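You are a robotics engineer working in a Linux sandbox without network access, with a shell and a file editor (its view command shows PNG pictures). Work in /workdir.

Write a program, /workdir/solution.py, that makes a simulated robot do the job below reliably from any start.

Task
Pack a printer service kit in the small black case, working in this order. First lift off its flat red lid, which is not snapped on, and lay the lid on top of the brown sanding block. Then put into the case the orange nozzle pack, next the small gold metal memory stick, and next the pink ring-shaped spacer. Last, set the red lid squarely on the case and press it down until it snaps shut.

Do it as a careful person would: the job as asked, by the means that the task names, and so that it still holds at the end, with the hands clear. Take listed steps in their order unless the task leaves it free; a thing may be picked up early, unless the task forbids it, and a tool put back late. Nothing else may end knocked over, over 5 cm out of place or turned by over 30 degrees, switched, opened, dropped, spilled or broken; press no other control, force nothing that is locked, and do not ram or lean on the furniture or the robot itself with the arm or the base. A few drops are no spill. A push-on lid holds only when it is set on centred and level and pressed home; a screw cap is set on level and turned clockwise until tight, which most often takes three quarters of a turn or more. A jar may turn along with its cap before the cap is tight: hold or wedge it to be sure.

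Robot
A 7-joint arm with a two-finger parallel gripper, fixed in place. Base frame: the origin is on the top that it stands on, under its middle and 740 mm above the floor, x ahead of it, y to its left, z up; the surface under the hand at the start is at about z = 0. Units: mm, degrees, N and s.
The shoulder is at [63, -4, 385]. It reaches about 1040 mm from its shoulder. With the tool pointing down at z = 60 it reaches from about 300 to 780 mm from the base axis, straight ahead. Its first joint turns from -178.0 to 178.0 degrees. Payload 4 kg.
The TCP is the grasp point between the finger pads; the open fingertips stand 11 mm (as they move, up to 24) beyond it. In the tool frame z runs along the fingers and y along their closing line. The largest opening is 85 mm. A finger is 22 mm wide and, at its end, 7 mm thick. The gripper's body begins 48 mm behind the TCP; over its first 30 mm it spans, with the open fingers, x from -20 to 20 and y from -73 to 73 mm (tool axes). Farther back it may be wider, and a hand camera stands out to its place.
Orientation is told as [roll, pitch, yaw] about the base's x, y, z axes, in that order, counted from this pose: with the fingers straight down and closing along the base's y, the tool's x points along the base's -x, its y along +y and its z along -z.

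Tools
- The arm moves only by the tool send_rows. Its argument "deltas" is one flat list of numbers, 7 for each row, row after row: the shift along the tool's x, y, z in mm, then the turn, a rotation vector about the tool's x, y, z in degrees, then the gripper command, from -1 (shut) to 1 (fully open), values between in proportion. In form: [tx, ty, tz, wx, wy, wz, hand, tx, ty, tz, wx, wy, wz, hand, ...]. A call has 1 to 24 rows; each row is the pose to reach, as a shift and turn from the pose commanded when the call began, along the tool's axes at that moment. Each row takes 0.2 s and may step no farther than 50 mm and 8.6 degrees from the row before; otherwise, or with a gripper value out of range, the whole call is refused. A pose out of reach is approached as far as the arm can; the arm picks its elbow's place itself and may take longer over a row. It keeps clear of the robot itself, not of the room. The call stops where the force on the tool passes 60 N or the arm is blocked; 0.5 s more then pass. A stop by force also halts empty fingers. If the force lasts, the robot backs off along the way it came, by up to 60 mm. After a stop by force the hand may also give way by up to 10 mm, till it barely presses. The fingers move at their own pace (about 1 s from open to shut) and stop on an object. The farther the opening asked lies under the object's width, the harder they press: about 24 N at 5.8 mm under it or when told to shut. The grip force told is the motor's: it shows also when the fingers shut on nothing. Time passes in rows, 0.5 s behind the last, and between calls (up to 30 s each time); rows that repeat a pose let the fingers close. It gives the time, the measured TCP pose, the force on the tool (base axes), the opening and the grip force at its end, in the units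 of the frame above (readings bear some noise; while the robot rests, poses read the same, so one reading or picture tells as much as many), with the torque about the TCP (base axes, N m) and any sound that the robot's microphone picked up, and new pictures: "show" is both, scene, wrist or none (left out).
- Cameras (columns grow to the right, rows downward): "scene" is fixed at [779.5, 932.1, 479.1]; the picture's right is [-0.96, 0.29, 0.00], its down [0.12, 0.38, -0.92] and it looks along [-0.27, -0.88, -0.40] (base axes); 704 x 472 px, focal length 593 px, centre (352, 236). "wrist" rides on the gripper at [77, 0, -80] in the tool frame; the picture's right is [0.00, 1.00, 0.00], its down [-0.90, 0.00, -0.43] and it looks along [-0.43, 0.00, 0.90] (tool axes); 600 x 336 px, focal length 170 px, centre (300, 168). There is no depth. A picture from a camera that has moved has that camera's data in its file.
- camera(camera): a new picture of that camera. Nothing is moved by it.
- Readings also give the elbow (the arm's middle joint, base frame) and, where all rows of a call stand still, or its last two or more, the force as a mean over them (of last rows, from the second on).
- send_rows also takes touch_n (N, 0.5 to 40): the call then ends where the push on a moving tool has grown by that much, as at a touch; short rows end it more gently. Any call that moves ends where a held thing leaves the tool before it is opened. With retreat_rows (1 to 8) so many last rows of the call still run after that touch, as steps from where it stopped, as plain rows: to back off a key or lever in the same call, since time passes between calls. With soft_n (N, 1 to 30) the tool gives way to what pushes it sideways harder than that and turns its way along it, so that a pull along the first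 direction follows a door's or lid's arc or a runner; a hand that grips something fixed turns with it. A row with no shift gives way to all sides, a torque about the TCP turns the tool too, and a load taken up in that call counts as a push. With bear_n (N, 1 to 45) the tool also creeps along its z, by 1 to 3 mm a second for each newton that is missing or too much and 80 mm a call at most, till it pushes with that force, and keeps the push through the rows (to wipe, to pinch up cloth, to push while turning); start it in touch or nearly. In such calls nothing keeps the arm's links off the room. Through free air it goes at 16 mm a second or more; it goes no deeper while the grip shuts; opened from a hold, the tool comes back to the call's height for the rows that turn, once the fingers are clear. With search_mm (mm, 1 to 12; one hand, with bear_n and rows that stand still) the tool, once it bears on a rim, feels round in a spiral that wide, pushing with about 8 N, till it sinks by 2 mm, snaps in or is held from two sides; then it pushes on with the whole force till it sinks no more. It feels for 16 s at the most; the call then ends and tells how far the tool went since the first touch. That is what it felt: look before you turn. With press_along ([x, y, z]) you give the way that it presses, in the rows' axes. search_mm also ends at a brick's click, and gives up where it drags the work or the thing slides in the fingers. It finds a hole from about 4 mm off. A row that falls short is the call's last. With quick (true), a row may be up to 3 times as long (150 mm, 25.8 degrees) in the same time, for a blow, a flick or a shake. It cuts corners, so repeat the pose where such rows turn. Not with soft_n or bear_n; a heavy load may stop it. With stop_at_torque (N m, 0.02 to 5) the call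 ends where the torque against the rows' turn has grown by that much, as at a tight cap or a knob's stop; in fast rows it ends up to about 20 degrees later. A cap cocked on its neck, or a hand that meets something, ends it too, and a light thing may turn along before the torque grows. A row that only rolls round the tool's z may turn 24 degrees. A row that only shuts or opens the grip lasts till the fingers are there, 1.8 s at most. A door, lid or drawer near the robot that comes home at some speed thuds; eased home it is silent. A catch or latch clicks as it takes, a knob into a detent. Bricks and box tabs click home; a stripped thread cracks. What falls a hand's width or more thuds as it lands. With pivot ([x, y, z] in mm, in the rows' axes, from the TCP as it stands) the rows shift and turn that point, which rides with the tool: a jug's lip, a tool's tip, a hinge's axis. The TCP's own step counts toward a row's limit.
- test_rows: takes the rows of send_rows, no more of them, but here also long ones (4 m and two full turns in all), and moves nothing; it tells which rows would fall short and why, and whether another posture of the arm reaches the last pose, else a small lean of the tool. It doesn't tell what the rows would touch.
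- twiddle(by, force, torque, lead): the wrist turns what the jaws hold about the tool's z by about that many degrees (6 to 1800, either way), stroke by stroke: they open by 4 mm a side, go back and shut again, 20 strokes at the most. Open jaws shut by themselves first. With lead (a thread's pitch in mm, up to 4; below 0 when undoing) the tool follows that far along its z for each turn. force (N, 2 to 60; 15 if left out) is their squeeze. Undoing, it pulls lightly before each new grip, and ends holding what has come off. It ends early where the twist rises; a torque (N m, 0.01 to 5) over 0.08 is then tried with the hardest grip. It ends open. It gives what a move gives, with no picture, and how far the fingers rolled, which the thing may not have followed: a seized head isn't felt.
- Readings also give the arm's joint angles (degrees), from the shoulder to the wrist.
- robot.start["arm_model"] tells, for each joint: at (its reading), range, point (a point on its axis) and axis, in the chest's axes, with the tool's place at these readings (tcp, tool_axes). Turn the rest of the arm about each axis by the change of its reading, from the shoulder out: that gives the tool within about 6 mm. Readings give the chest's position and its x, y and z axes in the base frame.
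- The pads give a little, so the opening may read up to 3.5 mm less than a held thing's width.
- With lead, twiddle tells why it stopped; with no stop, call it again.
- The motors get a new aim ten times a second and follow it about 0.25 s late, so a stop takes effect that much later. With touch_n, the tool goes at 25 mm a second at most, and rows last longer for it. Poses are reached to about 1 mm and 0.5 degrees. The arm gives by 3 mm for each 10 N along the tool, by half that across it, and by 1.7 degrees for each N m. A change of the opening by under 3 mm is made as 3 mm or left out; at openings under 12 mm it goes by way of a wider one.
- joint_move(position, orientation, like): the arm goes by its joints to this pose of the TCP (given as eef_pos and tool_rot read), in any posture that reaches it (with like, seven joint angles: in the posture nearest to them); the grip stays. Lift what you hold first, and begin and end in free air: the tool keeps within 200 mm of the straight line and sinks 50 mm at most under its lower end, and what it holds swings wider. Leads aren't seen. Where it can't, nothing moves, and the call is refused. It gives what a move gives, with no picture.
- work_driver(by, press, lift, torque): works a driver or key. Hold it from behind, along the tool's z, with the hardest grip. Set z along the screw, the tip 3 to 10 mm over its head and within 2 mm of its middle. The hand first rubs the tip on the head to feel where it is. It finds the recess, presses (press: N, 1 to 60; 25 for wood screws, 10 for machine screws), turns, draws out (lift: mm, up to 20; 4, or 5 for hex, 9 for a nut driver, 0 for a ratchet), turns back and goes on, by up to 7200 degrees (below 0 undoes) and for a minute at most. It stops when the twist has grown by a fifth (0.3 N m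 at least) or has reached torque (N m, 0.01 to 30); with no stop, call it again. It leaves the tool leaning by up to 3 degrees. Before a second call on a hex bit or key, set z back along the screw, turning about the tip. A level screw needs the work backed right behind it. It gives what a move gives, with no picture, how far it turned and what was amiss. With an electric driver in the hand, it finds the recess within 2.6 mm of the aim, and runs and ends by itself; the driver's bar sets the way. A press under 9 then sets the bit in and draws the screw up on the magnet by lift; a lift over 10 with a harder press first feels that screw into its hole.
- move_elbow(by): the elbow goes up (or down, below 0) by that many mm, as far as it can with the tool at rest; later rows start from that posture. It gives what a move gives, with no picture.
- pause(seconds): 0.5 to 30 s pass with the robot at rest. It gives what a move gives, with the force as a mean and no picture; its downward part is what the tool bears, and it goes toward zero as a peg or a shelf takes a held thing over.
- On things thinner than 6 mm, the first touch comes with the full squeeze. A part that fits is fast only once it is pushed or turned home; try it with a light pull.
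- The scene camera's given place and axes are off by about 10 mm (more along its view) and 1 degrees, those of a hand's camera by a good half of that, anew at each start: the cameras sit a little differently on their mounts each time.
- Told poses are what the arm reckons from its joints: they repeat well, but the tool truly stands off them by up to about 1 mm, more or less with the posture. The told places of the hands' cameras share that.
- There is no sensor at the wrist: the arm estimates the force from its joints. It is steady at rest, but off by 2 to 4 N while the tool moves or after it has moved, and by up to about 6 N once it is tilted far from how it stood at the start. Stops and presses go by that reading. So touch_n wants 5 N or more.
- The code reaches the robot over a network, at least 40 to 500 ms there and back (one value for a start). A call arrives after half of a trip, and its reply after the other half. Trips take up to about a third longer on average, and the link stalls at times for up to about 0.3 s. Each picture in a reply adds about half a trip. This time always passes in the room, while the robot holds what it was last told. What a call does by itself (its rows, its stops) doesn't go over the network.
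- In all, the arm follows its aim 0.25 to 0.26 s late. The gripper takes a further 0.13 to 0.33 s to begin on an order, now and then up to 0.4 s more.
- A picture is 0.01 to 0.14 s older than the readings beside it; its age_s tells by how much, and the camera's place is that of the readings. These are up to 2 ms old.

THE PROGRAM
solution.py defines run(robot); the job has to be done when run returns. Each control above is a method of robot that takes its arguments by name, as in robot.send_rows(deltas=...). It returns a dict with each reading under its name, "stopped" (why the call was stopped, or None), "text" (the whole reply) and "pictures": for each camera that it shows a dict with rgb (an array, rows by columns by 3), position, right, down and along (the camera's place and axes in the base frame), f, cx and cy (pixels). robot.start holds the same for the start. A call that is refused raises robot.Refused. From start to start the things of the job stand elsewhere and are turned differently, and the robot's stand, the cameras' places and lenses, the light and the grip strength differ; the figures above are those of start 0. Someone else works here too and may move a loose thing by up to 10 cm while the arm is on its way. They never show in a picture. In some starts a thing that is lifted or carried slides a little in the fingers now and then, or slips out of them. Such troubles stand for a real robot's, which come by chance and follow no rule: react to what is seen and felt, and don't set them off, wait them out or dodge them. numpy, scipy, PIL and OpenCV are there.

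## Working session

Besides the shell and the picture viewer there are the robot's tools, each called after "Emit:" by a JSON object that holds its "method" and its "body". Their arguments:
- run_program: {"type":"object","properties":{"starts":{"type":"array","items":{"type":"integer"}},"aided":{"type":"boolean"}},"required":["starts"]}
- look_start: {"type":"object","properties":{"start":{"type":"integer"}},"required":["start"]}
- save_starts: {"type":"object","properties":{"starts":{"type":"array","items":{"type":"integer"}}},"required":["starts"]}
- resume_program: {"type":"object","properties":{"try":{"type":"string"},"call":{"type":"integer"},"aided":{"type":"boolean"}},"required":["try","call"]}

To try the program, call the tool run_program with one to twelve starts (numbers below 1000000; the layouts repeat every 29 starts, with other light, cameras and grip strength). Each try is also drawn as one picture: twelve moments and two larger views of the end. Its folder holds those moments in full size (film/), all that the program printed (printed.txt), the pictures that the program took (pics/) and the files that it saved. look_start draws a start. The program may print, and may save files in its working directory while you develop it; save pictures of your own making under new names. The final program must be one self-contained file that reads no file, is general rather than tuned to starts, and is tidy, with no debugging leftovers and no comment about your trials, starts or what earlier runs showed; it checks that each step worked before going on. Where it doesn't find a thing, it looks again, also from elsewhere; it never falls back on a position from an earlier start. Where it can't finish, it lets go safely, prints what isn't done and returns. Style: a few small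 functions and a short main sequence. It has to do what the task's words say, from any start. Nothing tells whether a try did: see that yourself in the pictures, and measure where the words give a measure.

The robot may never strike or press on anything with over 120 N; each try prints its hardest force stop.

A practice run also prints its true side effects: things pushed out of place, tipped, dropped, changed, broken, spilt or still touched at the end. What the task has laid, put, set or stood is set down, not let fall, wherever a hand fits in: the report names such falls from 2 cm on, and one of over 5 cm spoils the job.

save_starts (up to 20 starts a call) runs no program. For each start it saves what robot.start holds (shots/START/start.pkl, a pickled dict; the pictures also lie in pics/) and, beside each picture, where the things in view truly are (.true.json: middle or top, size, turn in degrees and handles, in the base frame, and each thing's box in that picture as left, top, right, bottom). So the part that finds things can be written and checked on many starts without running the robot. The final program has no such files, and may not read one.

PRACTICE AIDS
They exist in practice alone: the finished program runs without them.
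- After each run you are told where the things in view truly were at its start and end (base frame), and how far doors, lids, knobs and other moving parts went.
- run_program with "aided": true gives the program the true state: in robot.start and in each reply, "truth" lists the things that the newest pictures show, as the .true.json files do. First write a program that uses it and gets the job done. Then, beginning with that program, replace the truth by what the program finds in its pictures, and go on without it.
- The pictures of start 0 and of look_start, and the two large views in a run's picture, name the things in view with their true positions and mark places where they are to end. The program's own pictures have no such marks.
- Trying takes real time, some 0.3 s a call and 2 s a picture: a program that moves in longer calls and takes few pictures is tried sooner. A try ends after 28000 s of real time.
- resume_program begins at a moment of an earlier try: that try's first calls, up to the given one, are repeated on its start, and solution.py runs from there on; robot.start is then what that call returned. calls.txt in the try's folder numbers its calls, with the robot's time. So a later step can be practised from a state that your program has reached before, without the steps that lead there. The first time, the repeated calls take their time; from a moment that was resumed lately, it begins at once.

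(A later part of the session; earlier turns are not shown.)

```bash
cd /workdir; ls; wc -l src/*; cat build.sh; cat src/a_head.py
```

```text
__pycache__
build.sh
dev
old
pics
runs
shots
solution.py
src
start0
  277 src/a_head.py
  217 src/b_see.py
  199 src/c_bench.py
  160 src/d_plan.py
  218 src/e_job.py
 1071 total
#!/bin/sh
cd /workdir; cat src/a_head.py src/b_see.py src/c_bench.py src/d_plan.py src/e_job.py > solution.py
[ "$1" = final ] || cat dev/debug.py >> solution.py
[ "$1" = drop ] && cat dev/inject.py >> solution.py
python3 -m py_compile solution.py && wc -l solution.py
"""Pack the printer service kit in the black case and snap its red lid shut.

Poses are 4x4 matrices in the base frame (mm). A thing's pose is that of its middle, with x along
its length. Things are found by their colours and measured by fitting their outlines to the edges
in the hand camera's pictures.
"""
from dataclasses import dataclass
from itertools import product

import cv2
import numpy as np
from numpy.linalg import inv, norm
from scipy.optimize import least_squares
from scipy.spatial.transform import Rotation

# A thing can lie on those listed before it.
SIZE = {"case": (110, 60, 60), "block": (110, 62, 30), "lid": (112, 62, 12),
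        "pack": (80, 40, 18), "stick": (50, 16, 6), "spacer": (22, 22, 20)}
WALL, FLOOR, RIM = 3, 4, 60     # of the case
PACK_PITCH = 52                 # the fingers don't fit in beside the pack, so it goes in nose first

SHOULDER, UPPER_ARM, FOREARM, HAND = (60, 0, 385), 421, 314, 310
OPEN = 85
CLEAR = 85                      # hand and load travel above this height
TOUCH = 6                       # N

FAINT = 0.03                    # edges weaker than this are noise or shadows
SAMPLES = 60                    # points on an outline
LIKELY, SURE, CERTAIN = 0.35, 0.5, 0.75     # scores of a fit
# How far a fit may shift (mm) and turn (degrees) a thing that lies flat, lies anyhow or is held.
FLAT, FREE, HELD = np.array([(30, 30, 0, 0, 0, 30), (30, 30, 10, 10, 10, 30), (2, 2, 0.3, 0.3, 0.3, 3)])
# Where the hand searches from: swing from the bench's middle, distance from the base, roll and lean.
LOOKOUTS = [(0, 480, 0, 25), (0, 380, 0, 0), (22, 480, 70, 25), (0, 700, 0, 25), (22, 380, 45, 25),
            (15, 640, 90, 40), (-18, 480, -70, 25), (-18, 380, -45, 25), (-15, 640, -90, 40)]
# The other ways in which a thing can stand once it has been dropped, as turns from lying flat.
STANCES = {"pack": [(90, 0, 0), (0, 90, 0)], "stick": [(90, 0, 0)], "spacer": [(90, 0, 0)]}
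# Tilts from which a thing settles flat when it is let go.
SETTLING = [(0, 0, 0)] + [side * np.array(tilt) for tilt in ((45, 0, 0), (0, 25, 0), (0, 45, 0), (0, 65, 0), (0, 75, 0))
                          for side in (-1, 1)]


class Retry(Exception):
    """A step went wrong and has to be begun anew."""


class GiveUp(Exception):
    """The job can't be finished."""


# ---------------------------------------------------------------- geometry

def shift(x=0.0, y=0.0, z=0.0):
    pose = np.eye(4)
    pose[:3, 3] = x, y, z
    return pose


def turn(x=0.0, y=0.0, z=0.0):
    """The turn by a rotation vector in degrees."""
    pose = np.eye(4)
    pose[:3, :3] = cv2.Rodrigues(np.radians([x, y, z]))[0]
    return pose


def nudge(numbers):
    return shift(*numbers[:3]) @ turn(*numbers[3:])


def apply(pose, points):
    return points @ pose[:3, :3].T + pose[:3, 3]


def wrap(angle, period=360):
    return (angle + period / 2) % period - period / 2


def bearing(vector):
    return np.degrees(np.arctan2(vector[1], vector[0]))


def rotation_vector(pose):
    return Rotation.from_matrix(pose[:3, :3]).as_rotvec(degrees=True)


def tilt_to(direction):
    """The rotation vector that tilts straight down to that direction."""
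    axis = np.cross((0, 0, -1), direction)
    return axis / max(norm(axis), 1e-9) * np.degrees(np.arctan2(norm(axis), -direction[2]))


def close(a, b, distance, angle):
    return norm(a[:3, 3] - b[:3, 3]) < distance and norm(rotation_vector(inv(a) @ b)) < angle


def lowest(pose, size):
    return pose[2, 3] - np.abs(pose[2, :3]) @ size / 2


def highest(pose, size):
    return 2 * pose[2, 3] - lowest(pose, size)


def upended(pose):
    return np.abs(pose[2, :3]).argmax() != 2


def upright(name, pose):
    """The thing's pose and size with its axes renamed, so that z points up and x along the longer side."""
    up = np.abs(pose[2, :3]).argmax()
    order = [*np.delete(range(3), up), up]
    frame = pose[:, order + [3]] * (1, 1, np.sign(pose[2, up]), 1)
    frame[:3, 1] = np.cross(frame[:3, 2], frame[:3, 0])
    return frame, np.take(SIZE[name], order)


def resting(name, pose, z):
    return shift(z=z - lowest(pose, SIZE[name])) @ pose


def box(x, y, z):
    """A box, as pose and size, from its spans along the axes."""
    spans = np.array([x, y, z], float)
    return shift(*spans.mean(1)), np.abs(spans[:, 1] - spans[:, 0])


def moved(pose, boxes, margin=0):
    return [(pose @ place, np.add(size, 2 * margin)) for place, size in boxes]


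def solid(name, pose):
    """The thing as boxes; the case is its four walls."""
    if name != "case":
        return [(pose, SIZE[name])]
    x, y, z = np.array(SIZE[name]) / 2
    return moved(pose, [box((side * x, side * (x - WALL)), (-y, y), (-z, z)) for side in (-1, 1)]
                 + [box((-x, x), (side * y, side * (y - WALL)), (-z, z)) for side in (-1, 1)])


def gap(boxes, others):
    """Least room between two sets of boxes, by separating axes; negative if they overlap."""
    (a, size_a), (b, size_b) = (map(np.array, zip(*group)) for group in (boxes, others))
    axes_a, axes_b = np.broadcast_arrays(a[:, None, :3, :3].swapaxes(2, 3), b[None, :, :3, :3].swapaxes(2, 3))
    crossed = np.cross(axes_a[:, :, :, None], axes_b[:, :, None]).reshape(len(a), len(b), 9, 3)
    axes = np.concatenate([axes_a, axes_b, crossed / np.maximum(norm(crossed, axis=3, keepdims=True), 1e-6)], 2)
    between = np.abs(np.einsum("abki,abi->abk", axes, a[:, None, :3, 3] - b[None, :, :3, 3]))
    half_a = np.einsum("abkj,aj->abk", np.abs(axes @ axes_a.swapaxes(2, 3)), size_a / 2)
    half_b = np.einsum("abkj,bj->abk", np.abs(axes @ axes_b.swapaxes(2, 3)), size_b / 2)
    return np.where(norm(axes, axis=3) > 0.5, between - half_a - half_b, -np.inf).max(2).min()


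# ---------------------------------------------------------------- the arm

def pointing_down(heading=0.0, lean=0.0):
    """Tool turn with the camera on the side of heading and the fingertips leaning that way."""
    return turn(z=heading) @ turn(y=-lean) @ turn(x=180)


def fingertip(opening):
    """How far the fingertips stand beyond the TCP; they swing on 57.5 mm links."""
    return np.sqrt(57.5 ** 2 - (opening / 2 - 5.5) ** 2) - 33


def hand_boxes(opening):
    """The hand in the tool frame: two fingertips, two fingers, two knuckles, links, wrist and camera."""
    tip, half, links = fingertip(opening), opening / 2, 62 + opening / 7
    fingers = [box((-wide, wide), (side * half, side * (half + thick)), (tip - end, tip - start))
               for wide, thick, start, end in ((11, 7, 0, 6.5), (11, 13.5, 6.5, 39), (20, 32, 39, 66))
               for side in (-1, 1)]
    return fingers + [box((-20, 20), (-links, links), (-100, -48)),
                      box((-58, 42), (-42, 42), (-300, -72)),
                      box((40, 100), (-20, 20), (-150, -68))]


def tool_at(joints):
    a, b, c, d, e, f, g = joints
    elbow = shift(*SHOULDER) @ turn(z=a) @ turn(y=b) @ turn(z=-c) @ shift(z=UPPER_ARM)
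    return elbow @ turn(y=d) @ shift(z=FOREARM) @ turn(z=-e) @ turn(y=f) @ turn(z=180 - g) @ shift(z=HAND)


def posture(tool, like=np.zeros(7)):
    """The joint angles for a tool pose, with the elbow straight up and the wrist as near as may be to like."""
    wrist = apply(tool, np.array([0, 0, -HAND])) - SHOULDER
    bend = np.arccos(np.clip((wrist @ wrist - UPPER_ARM ** 2 - FOREARM ** 2) / (2 * UPPER_ARM * FOREARM), -1, 1))
    pitch = np.arccos(wrist[2] / norm(wrist)) - np.arctan2(FOREARM * np.sin(bend), UPPER_ARM + FOREARM * np.cos(bend))
    swing, pitch, bend = bearing(wrist), np.degrees(pitch), np.degrees(bend)
    rest = turn(y=-pitch - bend) @ turn(z=-swing) @ tool
    side = wrap(bearing(rest[:, 2]) + like[4], 180) - like[4]
    rest = turn(z=-side) @ rest
    flex = np.degrees(np.arctan2(rest[0, 2], rest[2, 2]))
    return np.array([swing, pitch, 0, bend, -side, flex, wrap(180 - bearing((turn(y=-flex) @ rest)[:, 0]))])


def strain(tool):
    """How near a tool pose takes the joints to their limits; infinite if it is out of reach."""
    bend, _, flex, roll = np.abs(posture(tool)[3:])
    if not 22 < bend < 142 or flex > 110 or roll > 160:
        return np.inf
    return (max(0, 42 - bend, bend - 136) / 7 + max(0, 12 - flex) / 12
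            + roll / 200 + max(0, roll - 115) / 15)


class Arm:
    """Moves to poses in the base frame and keeps the newest readings."""

    def __init__(self, robot):
        self.robot = robot
        self.asked = OPEN       # the opening last asked for
        self.load = None        # name of the held thing and its pose in the tool frame
        self.taken_at = None
        self.dropped = set()
        self.snapped = False
        self.note(robot.start)

    def note(self, reply):
        """Keep the readings; True if something stopped the tool."""
        self.opening, self.joints = reply["grip_width"], np.array(reply["joint angles"])
        self.tool = shift(*reply["eef_pos"])
        self.tool[:3, :3] = Rotation.from_euler("xyz", reply["tool_rot"], degrees=True).as_matrix() * (-1, 1, -1)
        self.snapped |= "snap" in str(reply.get("heard"))
        if self.load and (self.opening < 5 or "left the tool" in str(reply["stopped"])):
            name, self.load = self.load[0], None
            self.dropped.add(name)
            raise Retry(f"the {name} slipped out")
        return bool(reply["stopped"])

    def move(self, goal, step=20, rows=2, **options):
        """Go in a straight line; True if something stopped the tool."""
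        change = inv(self.tool) @ goal
        numbers = np.r_[change[:3, 3], rotation_vector(change)]
        rows = int(np.clip(np.ceil(max(norm(numbers[:3]) / step, norm(numbers[3:]) / 5)), rows, 24))
        deltas = [[*numbers * (k + 1) / rows, 2 * self.asked / OPEN - 1] for k in range(rows)]
        return self.note(self.robot.send_rows(deltas=np.ravel(deltas).tolist(), **options))

    def feel(self, goal):
        """Move gently; True if the tool touched something. The force reading can jump, so an early touch is tested."""
        touched = self.move(goal, step=4, touch_n=TOUCH)
        return touched and (close(self.tool, goal, 12, 10) or self.move(goal, step=4, touch_n=TOUCH))

    def grip(self, opening):
        self.asked = min(opening, OPEN)
        self.move(self.tool)

    def headroom(self, tool):
        parts = hand_boxes(self.opening) + (solid(*self.load) if self.load else [])
        return min(lowest(*part) for part in moved(tool, parts)) - CLEAR

    def above(self, tool):
        """The pose straight over this one in which hand and load clear everything on the bench."""
        return shift(z=max(0, -self.headroom(tool))) @ tool

    def rise(self, extra=0):
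        goal = shift(z=extra) @ self.above(self.tool)
        if not close(self.tool, goal, 3, 1) and self.move(goal, step=15):
            raise Retry("the hand was stopped on its way up")

    def swing(self, tool, joints, halvings=4):
        """Go by the joints, so that the elbow stays up. A long or sagging way, or one that flips the wrist, is halved."""
        way = np.linspace(self.joints, joints, 9)
        turns = np.abs(joints - self.joints)
        awkward = turns[:6].max() > 60 or self.load and joints[5] * self.joints[5] < 0 and turns.max() > 32
        if halvings and (awkward or min(self.headroom(tool_at(j)) for j in way) < -7):
            halfway = self.above(tool_at(way[4]))
            self.swing(halfway, posture(halfway, way[4]), halvings - 1)
            return self.swing(tool, joints, halvings - 1)
        angles = Rotation.from_matrix(tool[:3, :3] * (-1, 1, -1)).as_euler("xyz", degrees=True)
        try:
            stopped = self.note(self.robot.joint_move(position=tool[:3, 3].tolist(), orientation=angles.tolist(),
                                                      like=joints.tolist()))
        except self.robot.Refused:
            stopped = self.move(tool)
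        if stopped:
            raise Retry("the hand was stopped on its way")

    def travel(self, goal):
        """Go over the things on the bench to the pose above goal."""
        self.rise()
        self.swing(self.above(goal), posture(self.above(goal)))
```

```bash
cd /workdir; cat src/b_see.py
```

```text
# ---------------------------------------------------------------- seeing

def rounded(size, corner, edge):
    """Points that span a box with rounded corners and edges."""
    angles = np.radians(np.arange(7.5, 360, 15))
    ring = np.c_[np.cos(angles), np.sin(angles)]
    core = np.sign(ring) * (np.array(size[:2]) / 2 - corner)
    return np.vstack([np.c_[core + (corner - edge + edge * np.cos(a)) * ring,
                            np.full(len(ring), side * (size[2] / 2 - edge + edge * np.sin(a)))]
                      for side in (-1, 1) for a in np.radians([0, 30, 60, 90])])


def top_points(points):
    """Points spread over the top face of a shape."""
    low, high = points.min(0), points.max(0)
    return np.array([(low + high) / 2 + (high - low) * (share * np.cos(a), share * np.sin(a), 0.5)
                     for share in (0.28, 0.4) for a in np.radians(range(0, 360, 24))])


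def disc(radius, x, z):
    return rounded((2 * radius, 2 * radius, 0), radius, 0) + (x, 0, z)


# Each thing as the convex parts whose outlines show, the coloured body first. Holes count twice.
PARTS = {"case": [rounded(SIZE["case"], 4, 2)],
         "block": [rounded(SIZE["block"], 4, 4)],
         "lid": [rounded(SIZE["lid"], 3.5, 3.5)],
         "pack": [rounded(SIZE["pack"], 1, 0.8)],
         "stick": [np.minimum(rounded((50, 16, 0), 8, 0) + (0, 0, 3), 13), rounded((12, 12, 0), 0.5, 0) + (19, 0, 2),
                   disc(3.6, -17, 3), disc(3.6, -17, 3)],
         "spacer": [rounded(SIZE["spacer"], 11, 1), disc(3.2, 0, 10), disc(3.2, 0, 10)]}
TOP = {name: top_points(parts[0]) for name, parts in PARTS.items()}
STICK_ON_EDGE = [rounded(SIZE["stick"], 6, 0.5)]


def parts_of(name, pose):
    return STICK_ON_EDGE if name == "stick" and upended(pose) else PARTS[name]


def unscreened(eye, points, boxes):
    """Which of the points can be seen from eye past the boxes."""
    seen = np.ones(len(points), bool)
    for pose, size in boxes:
        start = apply(inv(pose), eye)
        reach = (np.outer((-0.5, 0.5), size)[:, None] - start) / (apply(inv(pose), points) - start + 1e-9)
        seen &= np.maximum(reach.min(0).max(1), 0) > np.minimum(reach.max(0).min(1), 0.98)
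    return seen


def sample(image, pixels):
    grid = pixels.reshape(-1, pixels.shape[-2], 2).astype(np.float32)
    return cv2.remap(image, grid, None, cv2.INTER_LINEAR).reshape(pixels.shape[:-1] + image.shape[2:])


def edge_map(rgb):
    """Squared colour gradient with its angle doubled, so that both polarities count alike."""
    channels = cv2.GaussianBlur(rgb, (0, 0), 0.7) @ np.float32([[0.6, 0.7, -1.5], [0.6, 0, 3], [0.6, -0.7, -1.5]])
    gradient = (cv2.Scharr(channels, -1, 1, 0) + 1j * cv2.Scharr(channels, -1, 0, 1)) / 32
    squared = (gradient ** 2).sum(2) / (cv2.GaussianBlur(rgb, (0, 0), 8).mean(2) + 40) ** 2
    return np.dstack([squared.real, squared.imag]).astype(np.float32)


def colour_masks(rgb, smooth):
    """Where each thing's colours show. They are taken relative to the table's, which undoes the colour cast."""
    log = np.log(cv2.GaussianBlur(rgb, (0, 0), 0.8) + 8)
    tint = np.array([log[..., 0] - log[..., 1], log[..., 2] - log[..., 1], log.max(2)])
    tan = smooth & (abs(tint[0] - 0.22) < 0.17) & (abs(tint[1] + 0.18) < 0.18) & (tint[2] > 4.3)
    red, blue, light = tint - np.reshape(np.median(tint[:, tan], 1) if tan.any() else (0.16, -0.16, 5.1), (3, 1, 1))
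    glare = (light > 0.12) & (abs(red + 0.15) < 0.1) & (red + blue < 0.03)
    return {"lid": (red > 0.35) & (blue < 0.12) & (blue > 0.1 - 0.45 * red),
            "case": light < -1.1,
            "block": (abs(red - 0.12) < 0.08) & (abs(blue + 0.27) < 0.11) & ~smooth,
            "pack": (red > 0.15) & (blue < 0.1 - 0.6 * red) & (light > -1) | (abs(red + 0.17) < 0.1) & (blue < -0.15) | glare,
            "stick": (abs(red + 0.07) < 0.13) & (abs(red + blue + 0.17) < 0.11) & (light > -0.9) | glare,
            "spacer": (red > 0.2) & (blue > 0.12),
            "table": smooth & (abs(red + blue) < 0.1) & (abs(red) < 0.15) & (light > -1.3)}


class View:
    """A picture with its camera's pose; the parts that show the hand are blanked out."""

    def __init__(self, picture, mount, hand):
        axes = np.array([picture["right"], picture["down"], picture["along"]]).T
        self.camera = shift(*picture["position"]) @ turn(*Rotation.from_matrix(axes).as_rotvec(degrees=True)) @ mount
        self.f, self.centre = picture["f"], np.array([picture["cx"], picture["cy"]]) - 0.5
        rgb = picture["rgb"].astype(np.float32)
        grid = np.dstack(np.meshgrid(np.arange(0.5, rgb.shape[1], 2), np.arange(0.5, rgb.shape[0], 2)))
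        far = self.camera[:3, 3] + 10 * self.rays(grid.reshape(-1, 2))
        clear = unscreened(self.camera[:3, 3], far, hand).reshape(grid.shape[:2]).astype(np.float32)
        self.clear = cv2.erode(cv2.resize(clear, rgb.shape[1::-1]), np.ones((5, 5)), borderValue=0)
        self.edges = edge_map(rgb) * self.clear[..., None]
        smooth = cv2.blur(norm(self.edges, axis=2), (5, 5)) < FAINT ** 2
        self.masks = {name: mask * self.clear for name, mask in colour_masks(rgb, smooth).items()}

    def rays(self, pixels):
        return np.c_[pixels - self.centre, np.full(len(pixels), self.f)] @ self.camera[:3, :3].T

    def project(self, points, mount=np.eye(4)):
        local = apply(inv(self.camera @ mount), points)
        return self.centre + self.f * local[..., :2] / np.maximum(local[..., 2:], 1)

    def sees(self, points, screens):
        return (sample(self.clear, self.project(points)) > 0.9) & unscreened(self.camera[:3, 3], points, screens)

    def outline(self, parts, pose, count):
        """Points that lie on the outlines of the parts, and the outward normals there in the picture."""
        loops = [points[cv2.convexHull(self.project(apply(pose, points)).astype(np.float32), returnPoints=False)[:, 0]]
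                 for points in parts]
        starts, ends = np.vstack(loops), np.vstack([np.roll(loop, -1, 0) for loop in loops])
        sides = self.project(apply(pose, ends)) - self.project(apply(pose, starts))
        lengths = norm(sides, axis=1)
        marks = (np.arange(count) + 0.5) / count * lengths.sum()
        k = np.searchsorted(lengths.cumsum(), marks)
        back = ((lengths.cumsum()[k] - marks) / lengths[k])[:, None]
        return ends[k] * (1 - back) + starts[k] * back, sides[k, ::-1] * (1, -1) / lengths[k, None]

    def contrast(self, pixels, normals):
        """Strength of the edges that run across the normals."""
        edges, (x, y) = sample(self.edges, pixels), normals.T
        return np.sqrt(np.maximum(edges[..., 0] * (x * x - y * y) + edges[..., 1] * 2 * x * y, 0))

    def match(self, name, pose, reach, screens=()):
        """Visible outline points and normals, where along these the nearest clear edge is, and how clear."""
        points, normals = self.outline(parts_of(name, pose), pose, SAMPLES)
        pixels = self.project(apply(pose, points))
        steps = np.arange(-reach - 1, reach + 1.1, 0.5)
        profile = self.contrast(pixels + steps[:, None, None] * normals, normals)
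        peaks = (profile * (profile >= np.maximum(np.roll(profile, 1, 0), np.roll(profile, -1, 0))))[2:-2]
        k, i = (peaks * np.exp(-(steps[2:-2, None] / reach) ** 2)).argmax(0), np.arange(SAMPLES)
        left, top, right = profile[k, i], profile[k + 2, i], profile[k + 4, i]
        offsets = steps[k + 2] + np.clip((right - left) / np.maximum(4 * top - 2 * left - 2 * right, 1e-6), -0.5, 0.5)
        clear = peaks[k, i] ** 2 / (peaks[k, i] ** 2 + FAINT ** 2)
        seen = self.sees(apply(pose, points), screens)
        return points[seen], normals[seen], ((pixels * normals).sum(1) + offsets)[seen], clear[seen]

    def misfit(self, matches, pose, mount=np.eye(4)):
        points, normals, edges, clear = matches
        return clear * ((self.project(apply(pose, points), mount) * normals).sum(1) - edges)


def scan(view, name, pose, frame, span, angles):
    """The best of a grid of poses: the thing slid in the frame's xy plane and turned about its z."""
    grid = np.linspace(-span, span, 15)
    slides = np.array(list(product(grid, grid))) @ frame[:3, :2].T
    best = -np.inf, pose
    for angle in angles:
        turned = frame @ turn(z=angle) @ inv(frame) @ pose
        points, normals = view.outline(parts_of(name, pose), turned, 32)
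        rim, top = (view.project(apply(turned, p) + slides[:, None]) for p in (points, TOP[name]))
        contrast = view.contrast(rim, normals)
        on_rim = contrast / (contrast + 2 * FAINT) - sample(view.masks[name], rim + 3 * normals) / 2
        on_top = sample(view.masks[name], top)
        score = (on_rim - sample(view.clear, rim) / 2).mean(1) + (on_top - sample(view.clear, top) / 2).mean(1) / 2
        if score.max() > best[0]:
            best = score.max(), shift(*slides[score.argmax()]) @ turned
    return best[1]


@dataclass
class Fit:
    pose: np.ndarray
    score: float        # from 0 to about 1


def judge(view, name, pose, screens):
    """A good fit has edges all round its outline, and the thing's colours inside it but not outside."""
    matches = points, _, _, clear = view.match(name, pose, 1.5, screens)
    top = apply(pose, TOP[name])
    inside = sample(view.masks[name], view.project(top))[view.sees(top, screens)]
    if len(points) < SAMPLES / 4 or not len(inside):
        return Fit(pose, 0)
    support = clear / (1 + (view.misfit(matches, pose) / np.maximum(clear, 1e-6)) ** 4)
    weakest = np.convolve(np.r_[support, support], np.ones(9) / 9, "valid").min()
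    rim, normals = view.outline(parts_of(name, pose)[:1], pose, SAMPLES)
    outside = sample(view.masks[name], view.project(apply(pose, rim)) + 3 * normals)
    colour = 1.35 * inside.mean() if name == "block" else min(1, inside.mean() / 0.4)    # its edges are faint
    return Fit(pose, (0.7 * support.mean() + 0.3 * weakest) * min(1, 2 * len(points) / SAMPLES)
               * colour * np.sqrt(1 - outside.mean()))


def refine(view, name, pose, frame, play, screens=()):
    """Fit the outline to the nearest edges; play is how far the pose may give, in the frame's axes."""
    def posed(numbers):
        return frame @ nudge(numbers * play) @ inv(frame) @ pose

    numbers = np.zeros(6)
    for reach in (4, 2.5, 1.5):
        matches = view.match(name, posed(numbers), reach, screens)
        numbers = least_squares(lambda x: np.r_[view.misfit(matches, posed(x)), x], numbers,
                                loss="soft_l1", f_scale=0.4, ftol=1e-3).x
    return judge(view, name, posed(numbers), screens)


def settle(view, name, pose, screens):
    """The best fit near a pose, with the thing at the same height unless it clearly lies otherwise."""
    frame = shift(*pose[:3, 3])
    pose = scan(view, name, pose, frame, 2 + SIZE[name][0] / 16, range(-8, 9, 2))
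    flat = refine(view, name, pose, frame, FLAT, screens)
    if name in ("lid", "pack") and 0.2 < flat.score < CERTAIN:
        free = refine(view, name, refine(view, name, flat.pose, frame, FREE, screens).pose, frame, FREE, screens)
        if free.score > CERTAIN > flat.score + 0.1 and close(free.pose, flat.pose, 25, 60):
            return Fit(flat.pose, free.score) if close(free.pose, flat.pose, 8, 6) else free
    return flat


def patches(view, name, z):
    """Places at that height where a patch of the thing's colours has about its size."""
    mask = cv2.morphologyEx(view.masks[name].astype(np.uint8), cv2.MORPH_CLOSE, np.ones((3, 3)))
    _, _, stats, middles = cv2.connectedComponentsWithStats(cv2.morphologyEx(mask, cv2.MORPH_OPEN, np.ones((2, 2))))
    for area, ray in zip(stats[1:, 4], view.rays(middles[1:])):
        place = view.camera[:3, 3] + ray * (z - view.camera[2, 3]) / min(ray[2], -1)
        square = view.project(place + np.array([(0, 0, 0), (1, 0, 0), (0, 1, 0)]))
        share = area / max(abs(np.linalg.det(square[1:] - square[0])), 1e-9) / np.prod(SIZE[name][:2])
        if area > 8 and 0.15 < share < 6:
            yield place
```

```bash
cd /workdir; cat src/c_bench.py src/d_plan.py
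```

```text
# ---------------------------------------------------------------- keeping track of the things

class Bench:
    """Looks for the things and remembers where they were last seen."""

    def __init__(self, arm):
        self.arm = arm
        self.start = arm.tool
        self.mount = np.eye(4)                  # how the hand camera stands off its told place
        self.poses = {}
        self.tried = []                         # grips that were used before
        self.taken = set()                      # things that the hand has been at

    def look(self):
        hand = moved(self.arm.tool, hand_boxes(self.arm.opening)[:7], 1)
        self.view = View(self.arm.robot.camera(camera="wrist")["pictures"]["wrist"], self.mount, hand)

    def middle(self):
        """A place on the open part of the bench: among the known things, or else where the hand began."""
        return np.mean(list(self.poses.values()) or [self.start], 0)[:2, 3]

    def obstacles(self, *left_out):
        return [part for name, pose in self.poses.items() if name not in left_out for part in solid(name, pose)]

    def screens(self, name):
        """The boxes that may hide the thing."""
        load = self.arm.load
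        if load and load[0] != name:
            return self.obstacles(name, load[0]) + moved(self.arm.tool, solid(*load), 3)
        return self.obstacles(name)

    def supports(self, name, place=None):
        """The known things that this one could lie on, at that place or anywhere."""
        known = [other for other in list(SIZE)[:list(SIZE).index(name)] if other in self.poses]
        return [other for other in known if place is None
                or (np.abs(apply(inv(self.poses[other]), place[:3])) < np.array(SIZE[other]) / 2)[:2].all()]

    def under(self, name):
        return self.supports(name, self.poses[name][:, 3])

    def beside(self, name):
        return self.obstacles(name, *self.under(name))

    def floors(self, name, place=None):
        """The heights that the thing could lie at."""
        if "case" not in self.poses and name == "lid":
            return {RIM + 1}
        supports = self.supports(name, place)
        heights = {round(highest(self.poses[other], SIZE[other])) for other in supports}
        if "case" in supports and name != "lid":
            heights.add(FLOOR)
        return heights | ({0} if place is None or not supports else set())

    def sightings(self, name, near, reach):
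        """Fits for the patches of the thing's colours that the newest picture shows within reach of a pose."""
        stances = STANCES.get(name, []) if name in self.taken else []
        for z, stance in product(self.floors(name), [(0, 0, 0), *stances]):
            pose = resting(name, turn(*stance), z)
            for place in patches(self.view, name, min(highest(pose, SIZE[name]), z + 55)):
                if z in self.floors(name, place) and norm(place[:2] - near[:2, 3]) < reach:
                    found = scan(self.view, name, shift(*place[:2]) @ pose, shift(*place), 0.35 * SIZE[name][0],
                                 range(0, 360, 10))
                    yield settle(self.view, name, found, self.screens(name))

    def bare(self, place, reach):
        """For the points round a place that the newest picture shows, whether they are bare table."""
        around = np.array([(place[0] + x, place[1] + y, 0) for x, y in product(np.linspace(-reach, reach, 13), repeat=2)])
        return sample(self.view.masks["table"], self.view.project(around))[self.view.sees(around, self.obstacles())]

    def openness(self, name, place):
        """1 where a thing of the job may well lie, down to 0 among the clutter that lines the bench."""
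        bare = self.bare(place, 120)
        return 1 if self.supports(name, place) else min(1, 2 * bare.sum() / max(len(bare), 30))

    def look_from(self, swing, reach, roll, lean):
        self.arm.travel(turn(z=bearing(self.middle()) + swing) @ shift(reach, 0, 250) @ pointing_down(roll, lean))
        self.look()

    def free_spots(self):
        """The barest places on the table, near and far, each with a cost for what lies round it."""
        self.look_from(*LOOKOUTS[0])
        for reach in range(460, 701, 60):
            spots = [turn(z=bearing(self.middle()) + swing) @ shift(reach) for swing in range(-36, 37, 3)]
            costs = [(169 - self.bare(spot[:, 3], 80).sum()) / 3 + (169 - self.bare(spot[:, 3], 130).sum()) / 25
                     for spot in spots]
            yield spots[np.argmin(costs)], min(costs)

    def best_fit(self, name, near):
        """The thing in the newest picture, at that pose or not far from it."""
        fit = settle(self.view, name, near, self.screens(name))
        if fit.score > CERTAIN:
            return fit
        return max([fit, *self.sightings(name, near, 170)], key=lambda other: other.score + 0.1 * (other is fit))

    def remember(self, name, pose):
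        """Note a new pose, and take along what lies on the thing."""
        if name in self.poses and name in ("case", "block"):
            pose = pose @ turn(z=0 if pose[:, 0] @ self.poses[name][:, 0] > 0 else 180)
            for other in [other for other in self.poses if name in self.under(other)]:
                self.poses[other] = pose @ inv(self.poses[name]) @ self.poses[other]
        self.poses[name] = pose

    def spot(self, name):
        """True if the newest picture shows the thing, at or near its last place."""
        fit = self.best_fit(name, self.poses[name])
        if fit.score > SURE:
            self.remember(name, fit.pose)
        return fit.score > SURE

    def viewpoint(self, place, distance, roll=0):
        """A tool pose that points at the place from the open part of the bench, and past the load."""
        tilt = turn(*tilt_to(place - (*self.middle(), 700)))
        poses = [shift(*place) @ tilt @ pointing_down(bearing(place) + roll * share, lean)
                 @ shift(y=100 * bool(self.arm.load), z=-distance) for lean in (0, 15, -15, 30) for share in (1, 0)]
        return next((pose for pose in poses if strain(self.arm.above(pose)) < np.inf), None)

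    def confirm(self, name, pose, roll):
        """Go and see from nearer and nearer whether the thing is there."""
        for distance, needed in ((230, LIKELY), (120, SURE)):
            viewpoint = self.viewpoint(pose[:3, 3], distance, roll)
            if viewpoint is None:
                return False
            self.arm.travel(viewpoint)
            self.look()
            fit = self.best_fit(name, pose)
            if fit.score < needed or fit.score * self.openness(name, fit.pose[:, 3]) < LIKELY:
                return False
            pose = fit.pose
        self.remember(name, pose)
        return True

    def find(self, name):
        """Search the bench from more and more sides, following the best leads; True if the thing was found."""
        leads, doubted = [Fit(self.poses[name], CERTAIN)] if name in self.poses else [], []
        if name in self.taken:
            leads.append(Fit(resting(name, self.poses["case"], FLOOR), SURE))

        def doubts(lead):
            return sum(norm((place - lead.pose)[:2, 3]) < 60 for place in doubted)

        for number, lookout in enumerate([None] + LOOKOUTS):
            if lookout:
                self.look_from(*lookout)
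            else:
                self.look()
            leads += [Fit(fit.pose, fit.score * self.openness(name, fit.pose[:, 3]))
                      for fit in self.sightings(name, self.view.camera, 480)]
            for _ in range(2):
                lead = max(leads, key=lambda lead: lead.score - 0.2 * doubts(lead), default=None)
                if lead and lead.score - 0.2 * doubts(lead) > (SURE if number < 4 else LIKELY):
                    if self.confirm(name, lead.pose, roll=(0, 80, -80)[doubts(lead) % 3]):
                        return True
                    doubted.append(lead.pose)
        return False

    def locate(self, name):
        """Bring the thing's pose up to date, from the newest picture if that will do."""
        if not (name in self.poses and self.spot(name) or self.find(name)):
            raise GiveUp(f"the {name} can't be found")

    def check_load(self):
        """See whether the held thing has slid or turned between the fingers."""
        (name, held), tool = self.arm.load, self.arm.tool
        pads = tool @ shift(z=fingertip(self.arm.opening) - 6) @ turn(x=90)
        fit = refine(self.view, name, tool @ held, pads, HELD)
        if fit.score < CERTAIN and name in ("lid", "pack"):
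            slid = refine(self.view, name, scan(self.view, name, tool @ held, pads, 10, range(-20, 21, 4)), pads, HELD)
            fit = slid if slid.score > fit.score + 0.1 else fit
        if fit.score > SURE:
            self.arm.load = name, inv(tool) @ fit.pose

    def calibrate(self):
        """Work out how the hand camera really sits, from the lid as seen from several sides."""
        self.locate("lid")
        shots = []
        for roll, lean, distance in ((0, 25, 190), (100, 0, 130), (-100, 0, 130), (0, -10, 150), (0, 0, 70)):
            place = self.poses["lid"][:3, 3]
            tool = shift(*place) @ pointing_down(bearing(place) + roll, lean) @ shift(z=-distance)
            if strain(tool) < np.inf:
                self.arm.travel(tool)
                self.look()
                lid = self.best_fit("lid", self.poses["lid"]).pose
                lid = lid @ turn(z=0 if lid[:, 0] @ self.poses["lid"][:, 0] > 0 else 180)
                lid = refine(self.view, "lid", lid, shift(*place), FREE).pose
                shots.append((self.view, self.view.match("lid", lid, 1.5)))
        lid, play = shift(*place[:2], RIM + 7) @ turn(z=bearing(lid[:, 0])), np.r_[8, 8, 8, 1, 1, 1, FLAT]

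        def misfits(numbers):
            mount, change = nudge((numbers * play)[:6]), nudge((numbers * play)[6:])
            return np.concatenate([view.misfit(matches, lid @ change, mount) for view, matches in shots] + [numbers])

        result = least_squares(misfits, np.zeros(12), loss="soft_l1", f_scale=0.4)
        if np.percentile(np.abs(result.fun), 90) > 1.5:
            raise Retry("the views of the lid don't agree")
        self.mount = self.mount @ nudge((result.x * play)[:6])
        self.poses["lid"] = lid @ nudge((result.x * play)[6:])
        self.poses["case"] = resting("case", self.poses["lid"], 0)


# ---------------------------------------------------------------- choosing grips and places

@dataclass
class Grip:
    thing: np.ndarray       # the thing's pose, its axes named to suit the grip
    tool: np.ndarray
    width: float            # between the fingers when they hold it
    opening: float          # to come down with
    cost: float


def grips_at(thing, tips, width, cost):
    """A wide and a narrow grip that end with the middle of the fingertips at that pose."""
    tool = tips @ shift(z=-fingertip(width))
    return [Grip(thing, tool, width, min(OPEN, width + 20), cost), Grip(thing, tool, width, min(OPEN, width + 8), cost + 1)]


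def plain_grips(name, pose, headings, leans, offsets=(0,)):
    """Grips from above: across the thing at headings 0 and 180, else along it. Offsets are shares of its size."""
    frame, (*sides, height) = upright(name, pose)
    for heading, lean, offset in product(headings, leans, offsets):
        lengthwise, slope = heading % 180 == 90, np.sin(np.radians(lean))
        length, width = sides[::-1] if lengthwise else sides
        tip = shift(offset * length + 8 * slope, 0, max(1, height - 13) - height / 2 + 11 * abs(slope))
        if width < OPEN:
            yield from grips_at(pose, frame @ turn(z=heading) @ tip @ pointing_down(0, lean), width,
                                2 * lengthwise + 5 * abs(offset) + abs(lean) / 25)


def tail_grips(pack):
    """Grips on the pack's tail that leave the fingertips just over the rim when its nose is on the case's floor."""
    length, width, height = SIZE["pack"]
    pitch = np.radians(PACK_PITCH)
    for yaw, lean, heading in product((0, 180), (50, 42, 34, 26, 18, 10, 0), (0, 180)):
        slope, thing = np.radians(lean), pack @ turn(z=yaw)
        up = 2.5 + 22 * np.sin(slope)           # the fingertips' front corner, from the pack's underside
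        back = (RIM + 1.5 - FLOOR - up * np.cos(pitch)) / np.sin(pitch)
        tip = shift(length / 2 - back - 11 * np.cos(slope), 0, up - 11 * np.sin(slope) - height / 2)
        yield from grips_at(thing, thing @ tip @ pointing_down(heading, -lean if heading else lean), width,
                            abs(lean - 42) / 12)


def packing_grips(name, pose):
    """The grips that suit the job; there are none on a pack or stick that stands on edge."""
    if name == "spacer":
        yaws = bearing(pose[:, 2]) + np.array([90, 0]) if upended(pose) else range(0, 180, 20)
        return [grip for yaw in yaws
                for grip in plain_grips(name, shift(*pose[:3, 3]) @ turn(z=yaw), (0, 180), (0, -12, 12, 24, 36))]
    if upended(pose):
        return []
    if name == "pack":
        return tail_grips(pose)
    leans = (0, -8, 8, -16, 16, 28) if name == "lid" else (0, -15, 15, -26, 26)
    return plain_grips(name, pose, (0, 180), leans, (0, -0.2, 0.2))


def any_grips(name, pose):
    """Grips from all sides; the more the hand leans, the nearer to its end it takes the thing."""
    return [grip for lean in range(-60, 61, 10)
            for grip in plain_grips(name, pose, range(0, 360, 90), [lean], [-lean / 200])]


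def places_for(bench, name, support):
    """Poses in which the thing may be set down, each with a cost."""
    base, (length, _, height) = bench.poses[support], SIZE[name]
    if support == "block":
        spots = [(shift(x, y) @ turn(z=yaw), np.hypot(x, y) / 5 + yaw % 180 / 60)
                 for x, y, yaw in product((0, -12, 12), (0, -7, 7, -14, 14), (0, 90, 180, 270))]
        z = SIZE["block"][2]
    elif name == "lid":
        spots, z = [(turn(z=yaw), 0) for yaw in (0, 180)], RIM
    elif name == "pack":                        # its nose so far forward that it has room to settle flat
        pitch = np.radians(PACK_PITCH)
        x = SIZE["case"][0] / 2 - WALL - 4 - (length * np.cos(pitch) + height * np.sin(pitch)) / 2
        spots, z = [(turn(z=yaw) @ shift(x) @ turn(y=PACK_PITCH), 0) for yaw in (0, 180)], FLOOR
    else:                                       # on the pack, the stick on one half and the spacer on the other
        spots = [(shift(x, y) @ turn(z=yaw), (20 - abs(x)) / 5 + abs(y) / 5) for x, y, yaw
                 in product((-20, -17, 17, 20), (0, -5, 5, -10, 10), range(0, 360, 180 if name == "stick" else 90))]
        z = FLOOR + SIZE["pack"][2]
    return [(resting(name, base @ spot, z), cost) for spot, cost in spots]


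def crowding(boxes, others):
    room = gap(boxes, others) if others else np.inf
    return np.inf if room < -4 else max(0, 4 - room) ** 2 / 3 + 20 * (room < 1)


def hand_cost(bench, tool, opening, others, margin=0):
    """How near the hand comes to the table and to other things.

    A hand that leans far brings the arm down, which is safe only over the open bench and away from the base.
    """
    hand, wrist = moved(tool, hand_boxes(opening), margin), apply(tool, np.array([0, 0, -HAND]))
    heights = [lowest(*part) + margin for part in hand[4:]]
    if min(heights) < 15:
        return np.inf
    astray = max(0, abs(wrap(bearing(wrist) - bearing(bench.middle()))) - 25) + max(0, 340 - norm(wrist[:2])) / 4
    return (max(0, norm(tilt_to(tool[:3, 2])) - 35) * astray / 50 + max(0, 50 - min(heights[3:])) / 10
            + crowding(hand, others))


def taking_cost(bench, name, grip):
    repeats = sum(close(grip.tool, old.tool, 8, 15) and grip.opening == old.opening for old in bench.tried)
    return (grip.cost + strain(grip.tool) + strain(shift(z=CLEAR) @ grip.tool) + 2 * repeats
            + hand_cost(bench, grip.tool, grip.opening, bench.beside(name), margin=1))


def best_place(bench, name, places, held, width, turning=0):
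    """Cost, tool pose and resulting pose for the best way to set down a thing that is held so.

    Any way for which the hand has to turn from how it stands costs turning more.
    """
    best = np.inf, None, None
    for place, cost in sorted(places, key=lambda option: option[1]):
        if cost >= best[0]:
            break
        z = lowest(place, SIZE[name])
        beside = bench.obstacles(name, *[other for other, pose in bench.poses.items()
                                         if highest(pose, SIZE[other]) < z + 2])
        options = [(place, cost)]
        if name in ("stick", "spacer"):         # these may also be set down on an edge, with the tool upright
            tilt = tilt_to((place @ inv(held))[:3, 2])
            tipped = shift(*place[:3, 3]) @ turn(*-tilt) @ shift(*-place[:3, 3]) @ place
            options.append((resting(name, tipped, z), cost + 0.2 + (norm(tilt) / 12) ** 2))
        for thing, total in options:
            tool = thing @ inv(held)
            total += strain(tool) + strain(shift(z=60) @ tool) + turning * (not close(tool, bench.arm.tool, np.inf, 30))
            if total < best[0]:
                total += hand_cost(bench, tool, width + 5.5, beside) + crowding(solid(name, thing), beside)
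            if total < best[0]:
                best = total, tool, resting(name, shift(*place[:3, 3]) @ turn(z=bearing(place[:, 0])), z)
    return best


def best_grip(bench, name, grips, places):
    """The grip that best allows both taking the thing and setting it down; None if there is none."""
    best, known = (np.inf, None), {}
    costs = [(taking_cost(bench, name, grip) - 0.7 * close(grip.tool, bench.arm.tool, 130, 12), grip) for grip in grips]
    for cost, grip in sorted(costs, key=lambda option: option[0]):
        if cost >= best[0]:
            break
        held = inv(grip.tool) @ grip.thing
        key = tuple(held.round(1).flat)
        if key not in known:
            known[key] = best_place(bench, name, places, held, grip.width)[0]
        if cost + known[key] < best[0]:
            best = cost + known[key], grip
    return best[1]


def best_press(bench, name):
    """The best tool pose that has the shut fingertips on the middle of the thing's top."""
    frame, size = upright(name, bench.poses[name])
    top = shift(*apply(frame, size * (0, 0, 0.5))) @ turn(z=bearing(frame[:, 0]))
    tools = [top @ pointing_down(heading, lean) @ shift(z=-fingertip(0))
             for lean in (0, -10, 10, 25) for heading in range(0, 360, 90)]
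    return min(tools, key=lambda tool: strain(tool) + 100 * (1 + tool[2, 2]) - close(tool, bench.arm.tool, 130, 45)
               + hand_cost(bench, tool, 0, bench.beside(name)))
```

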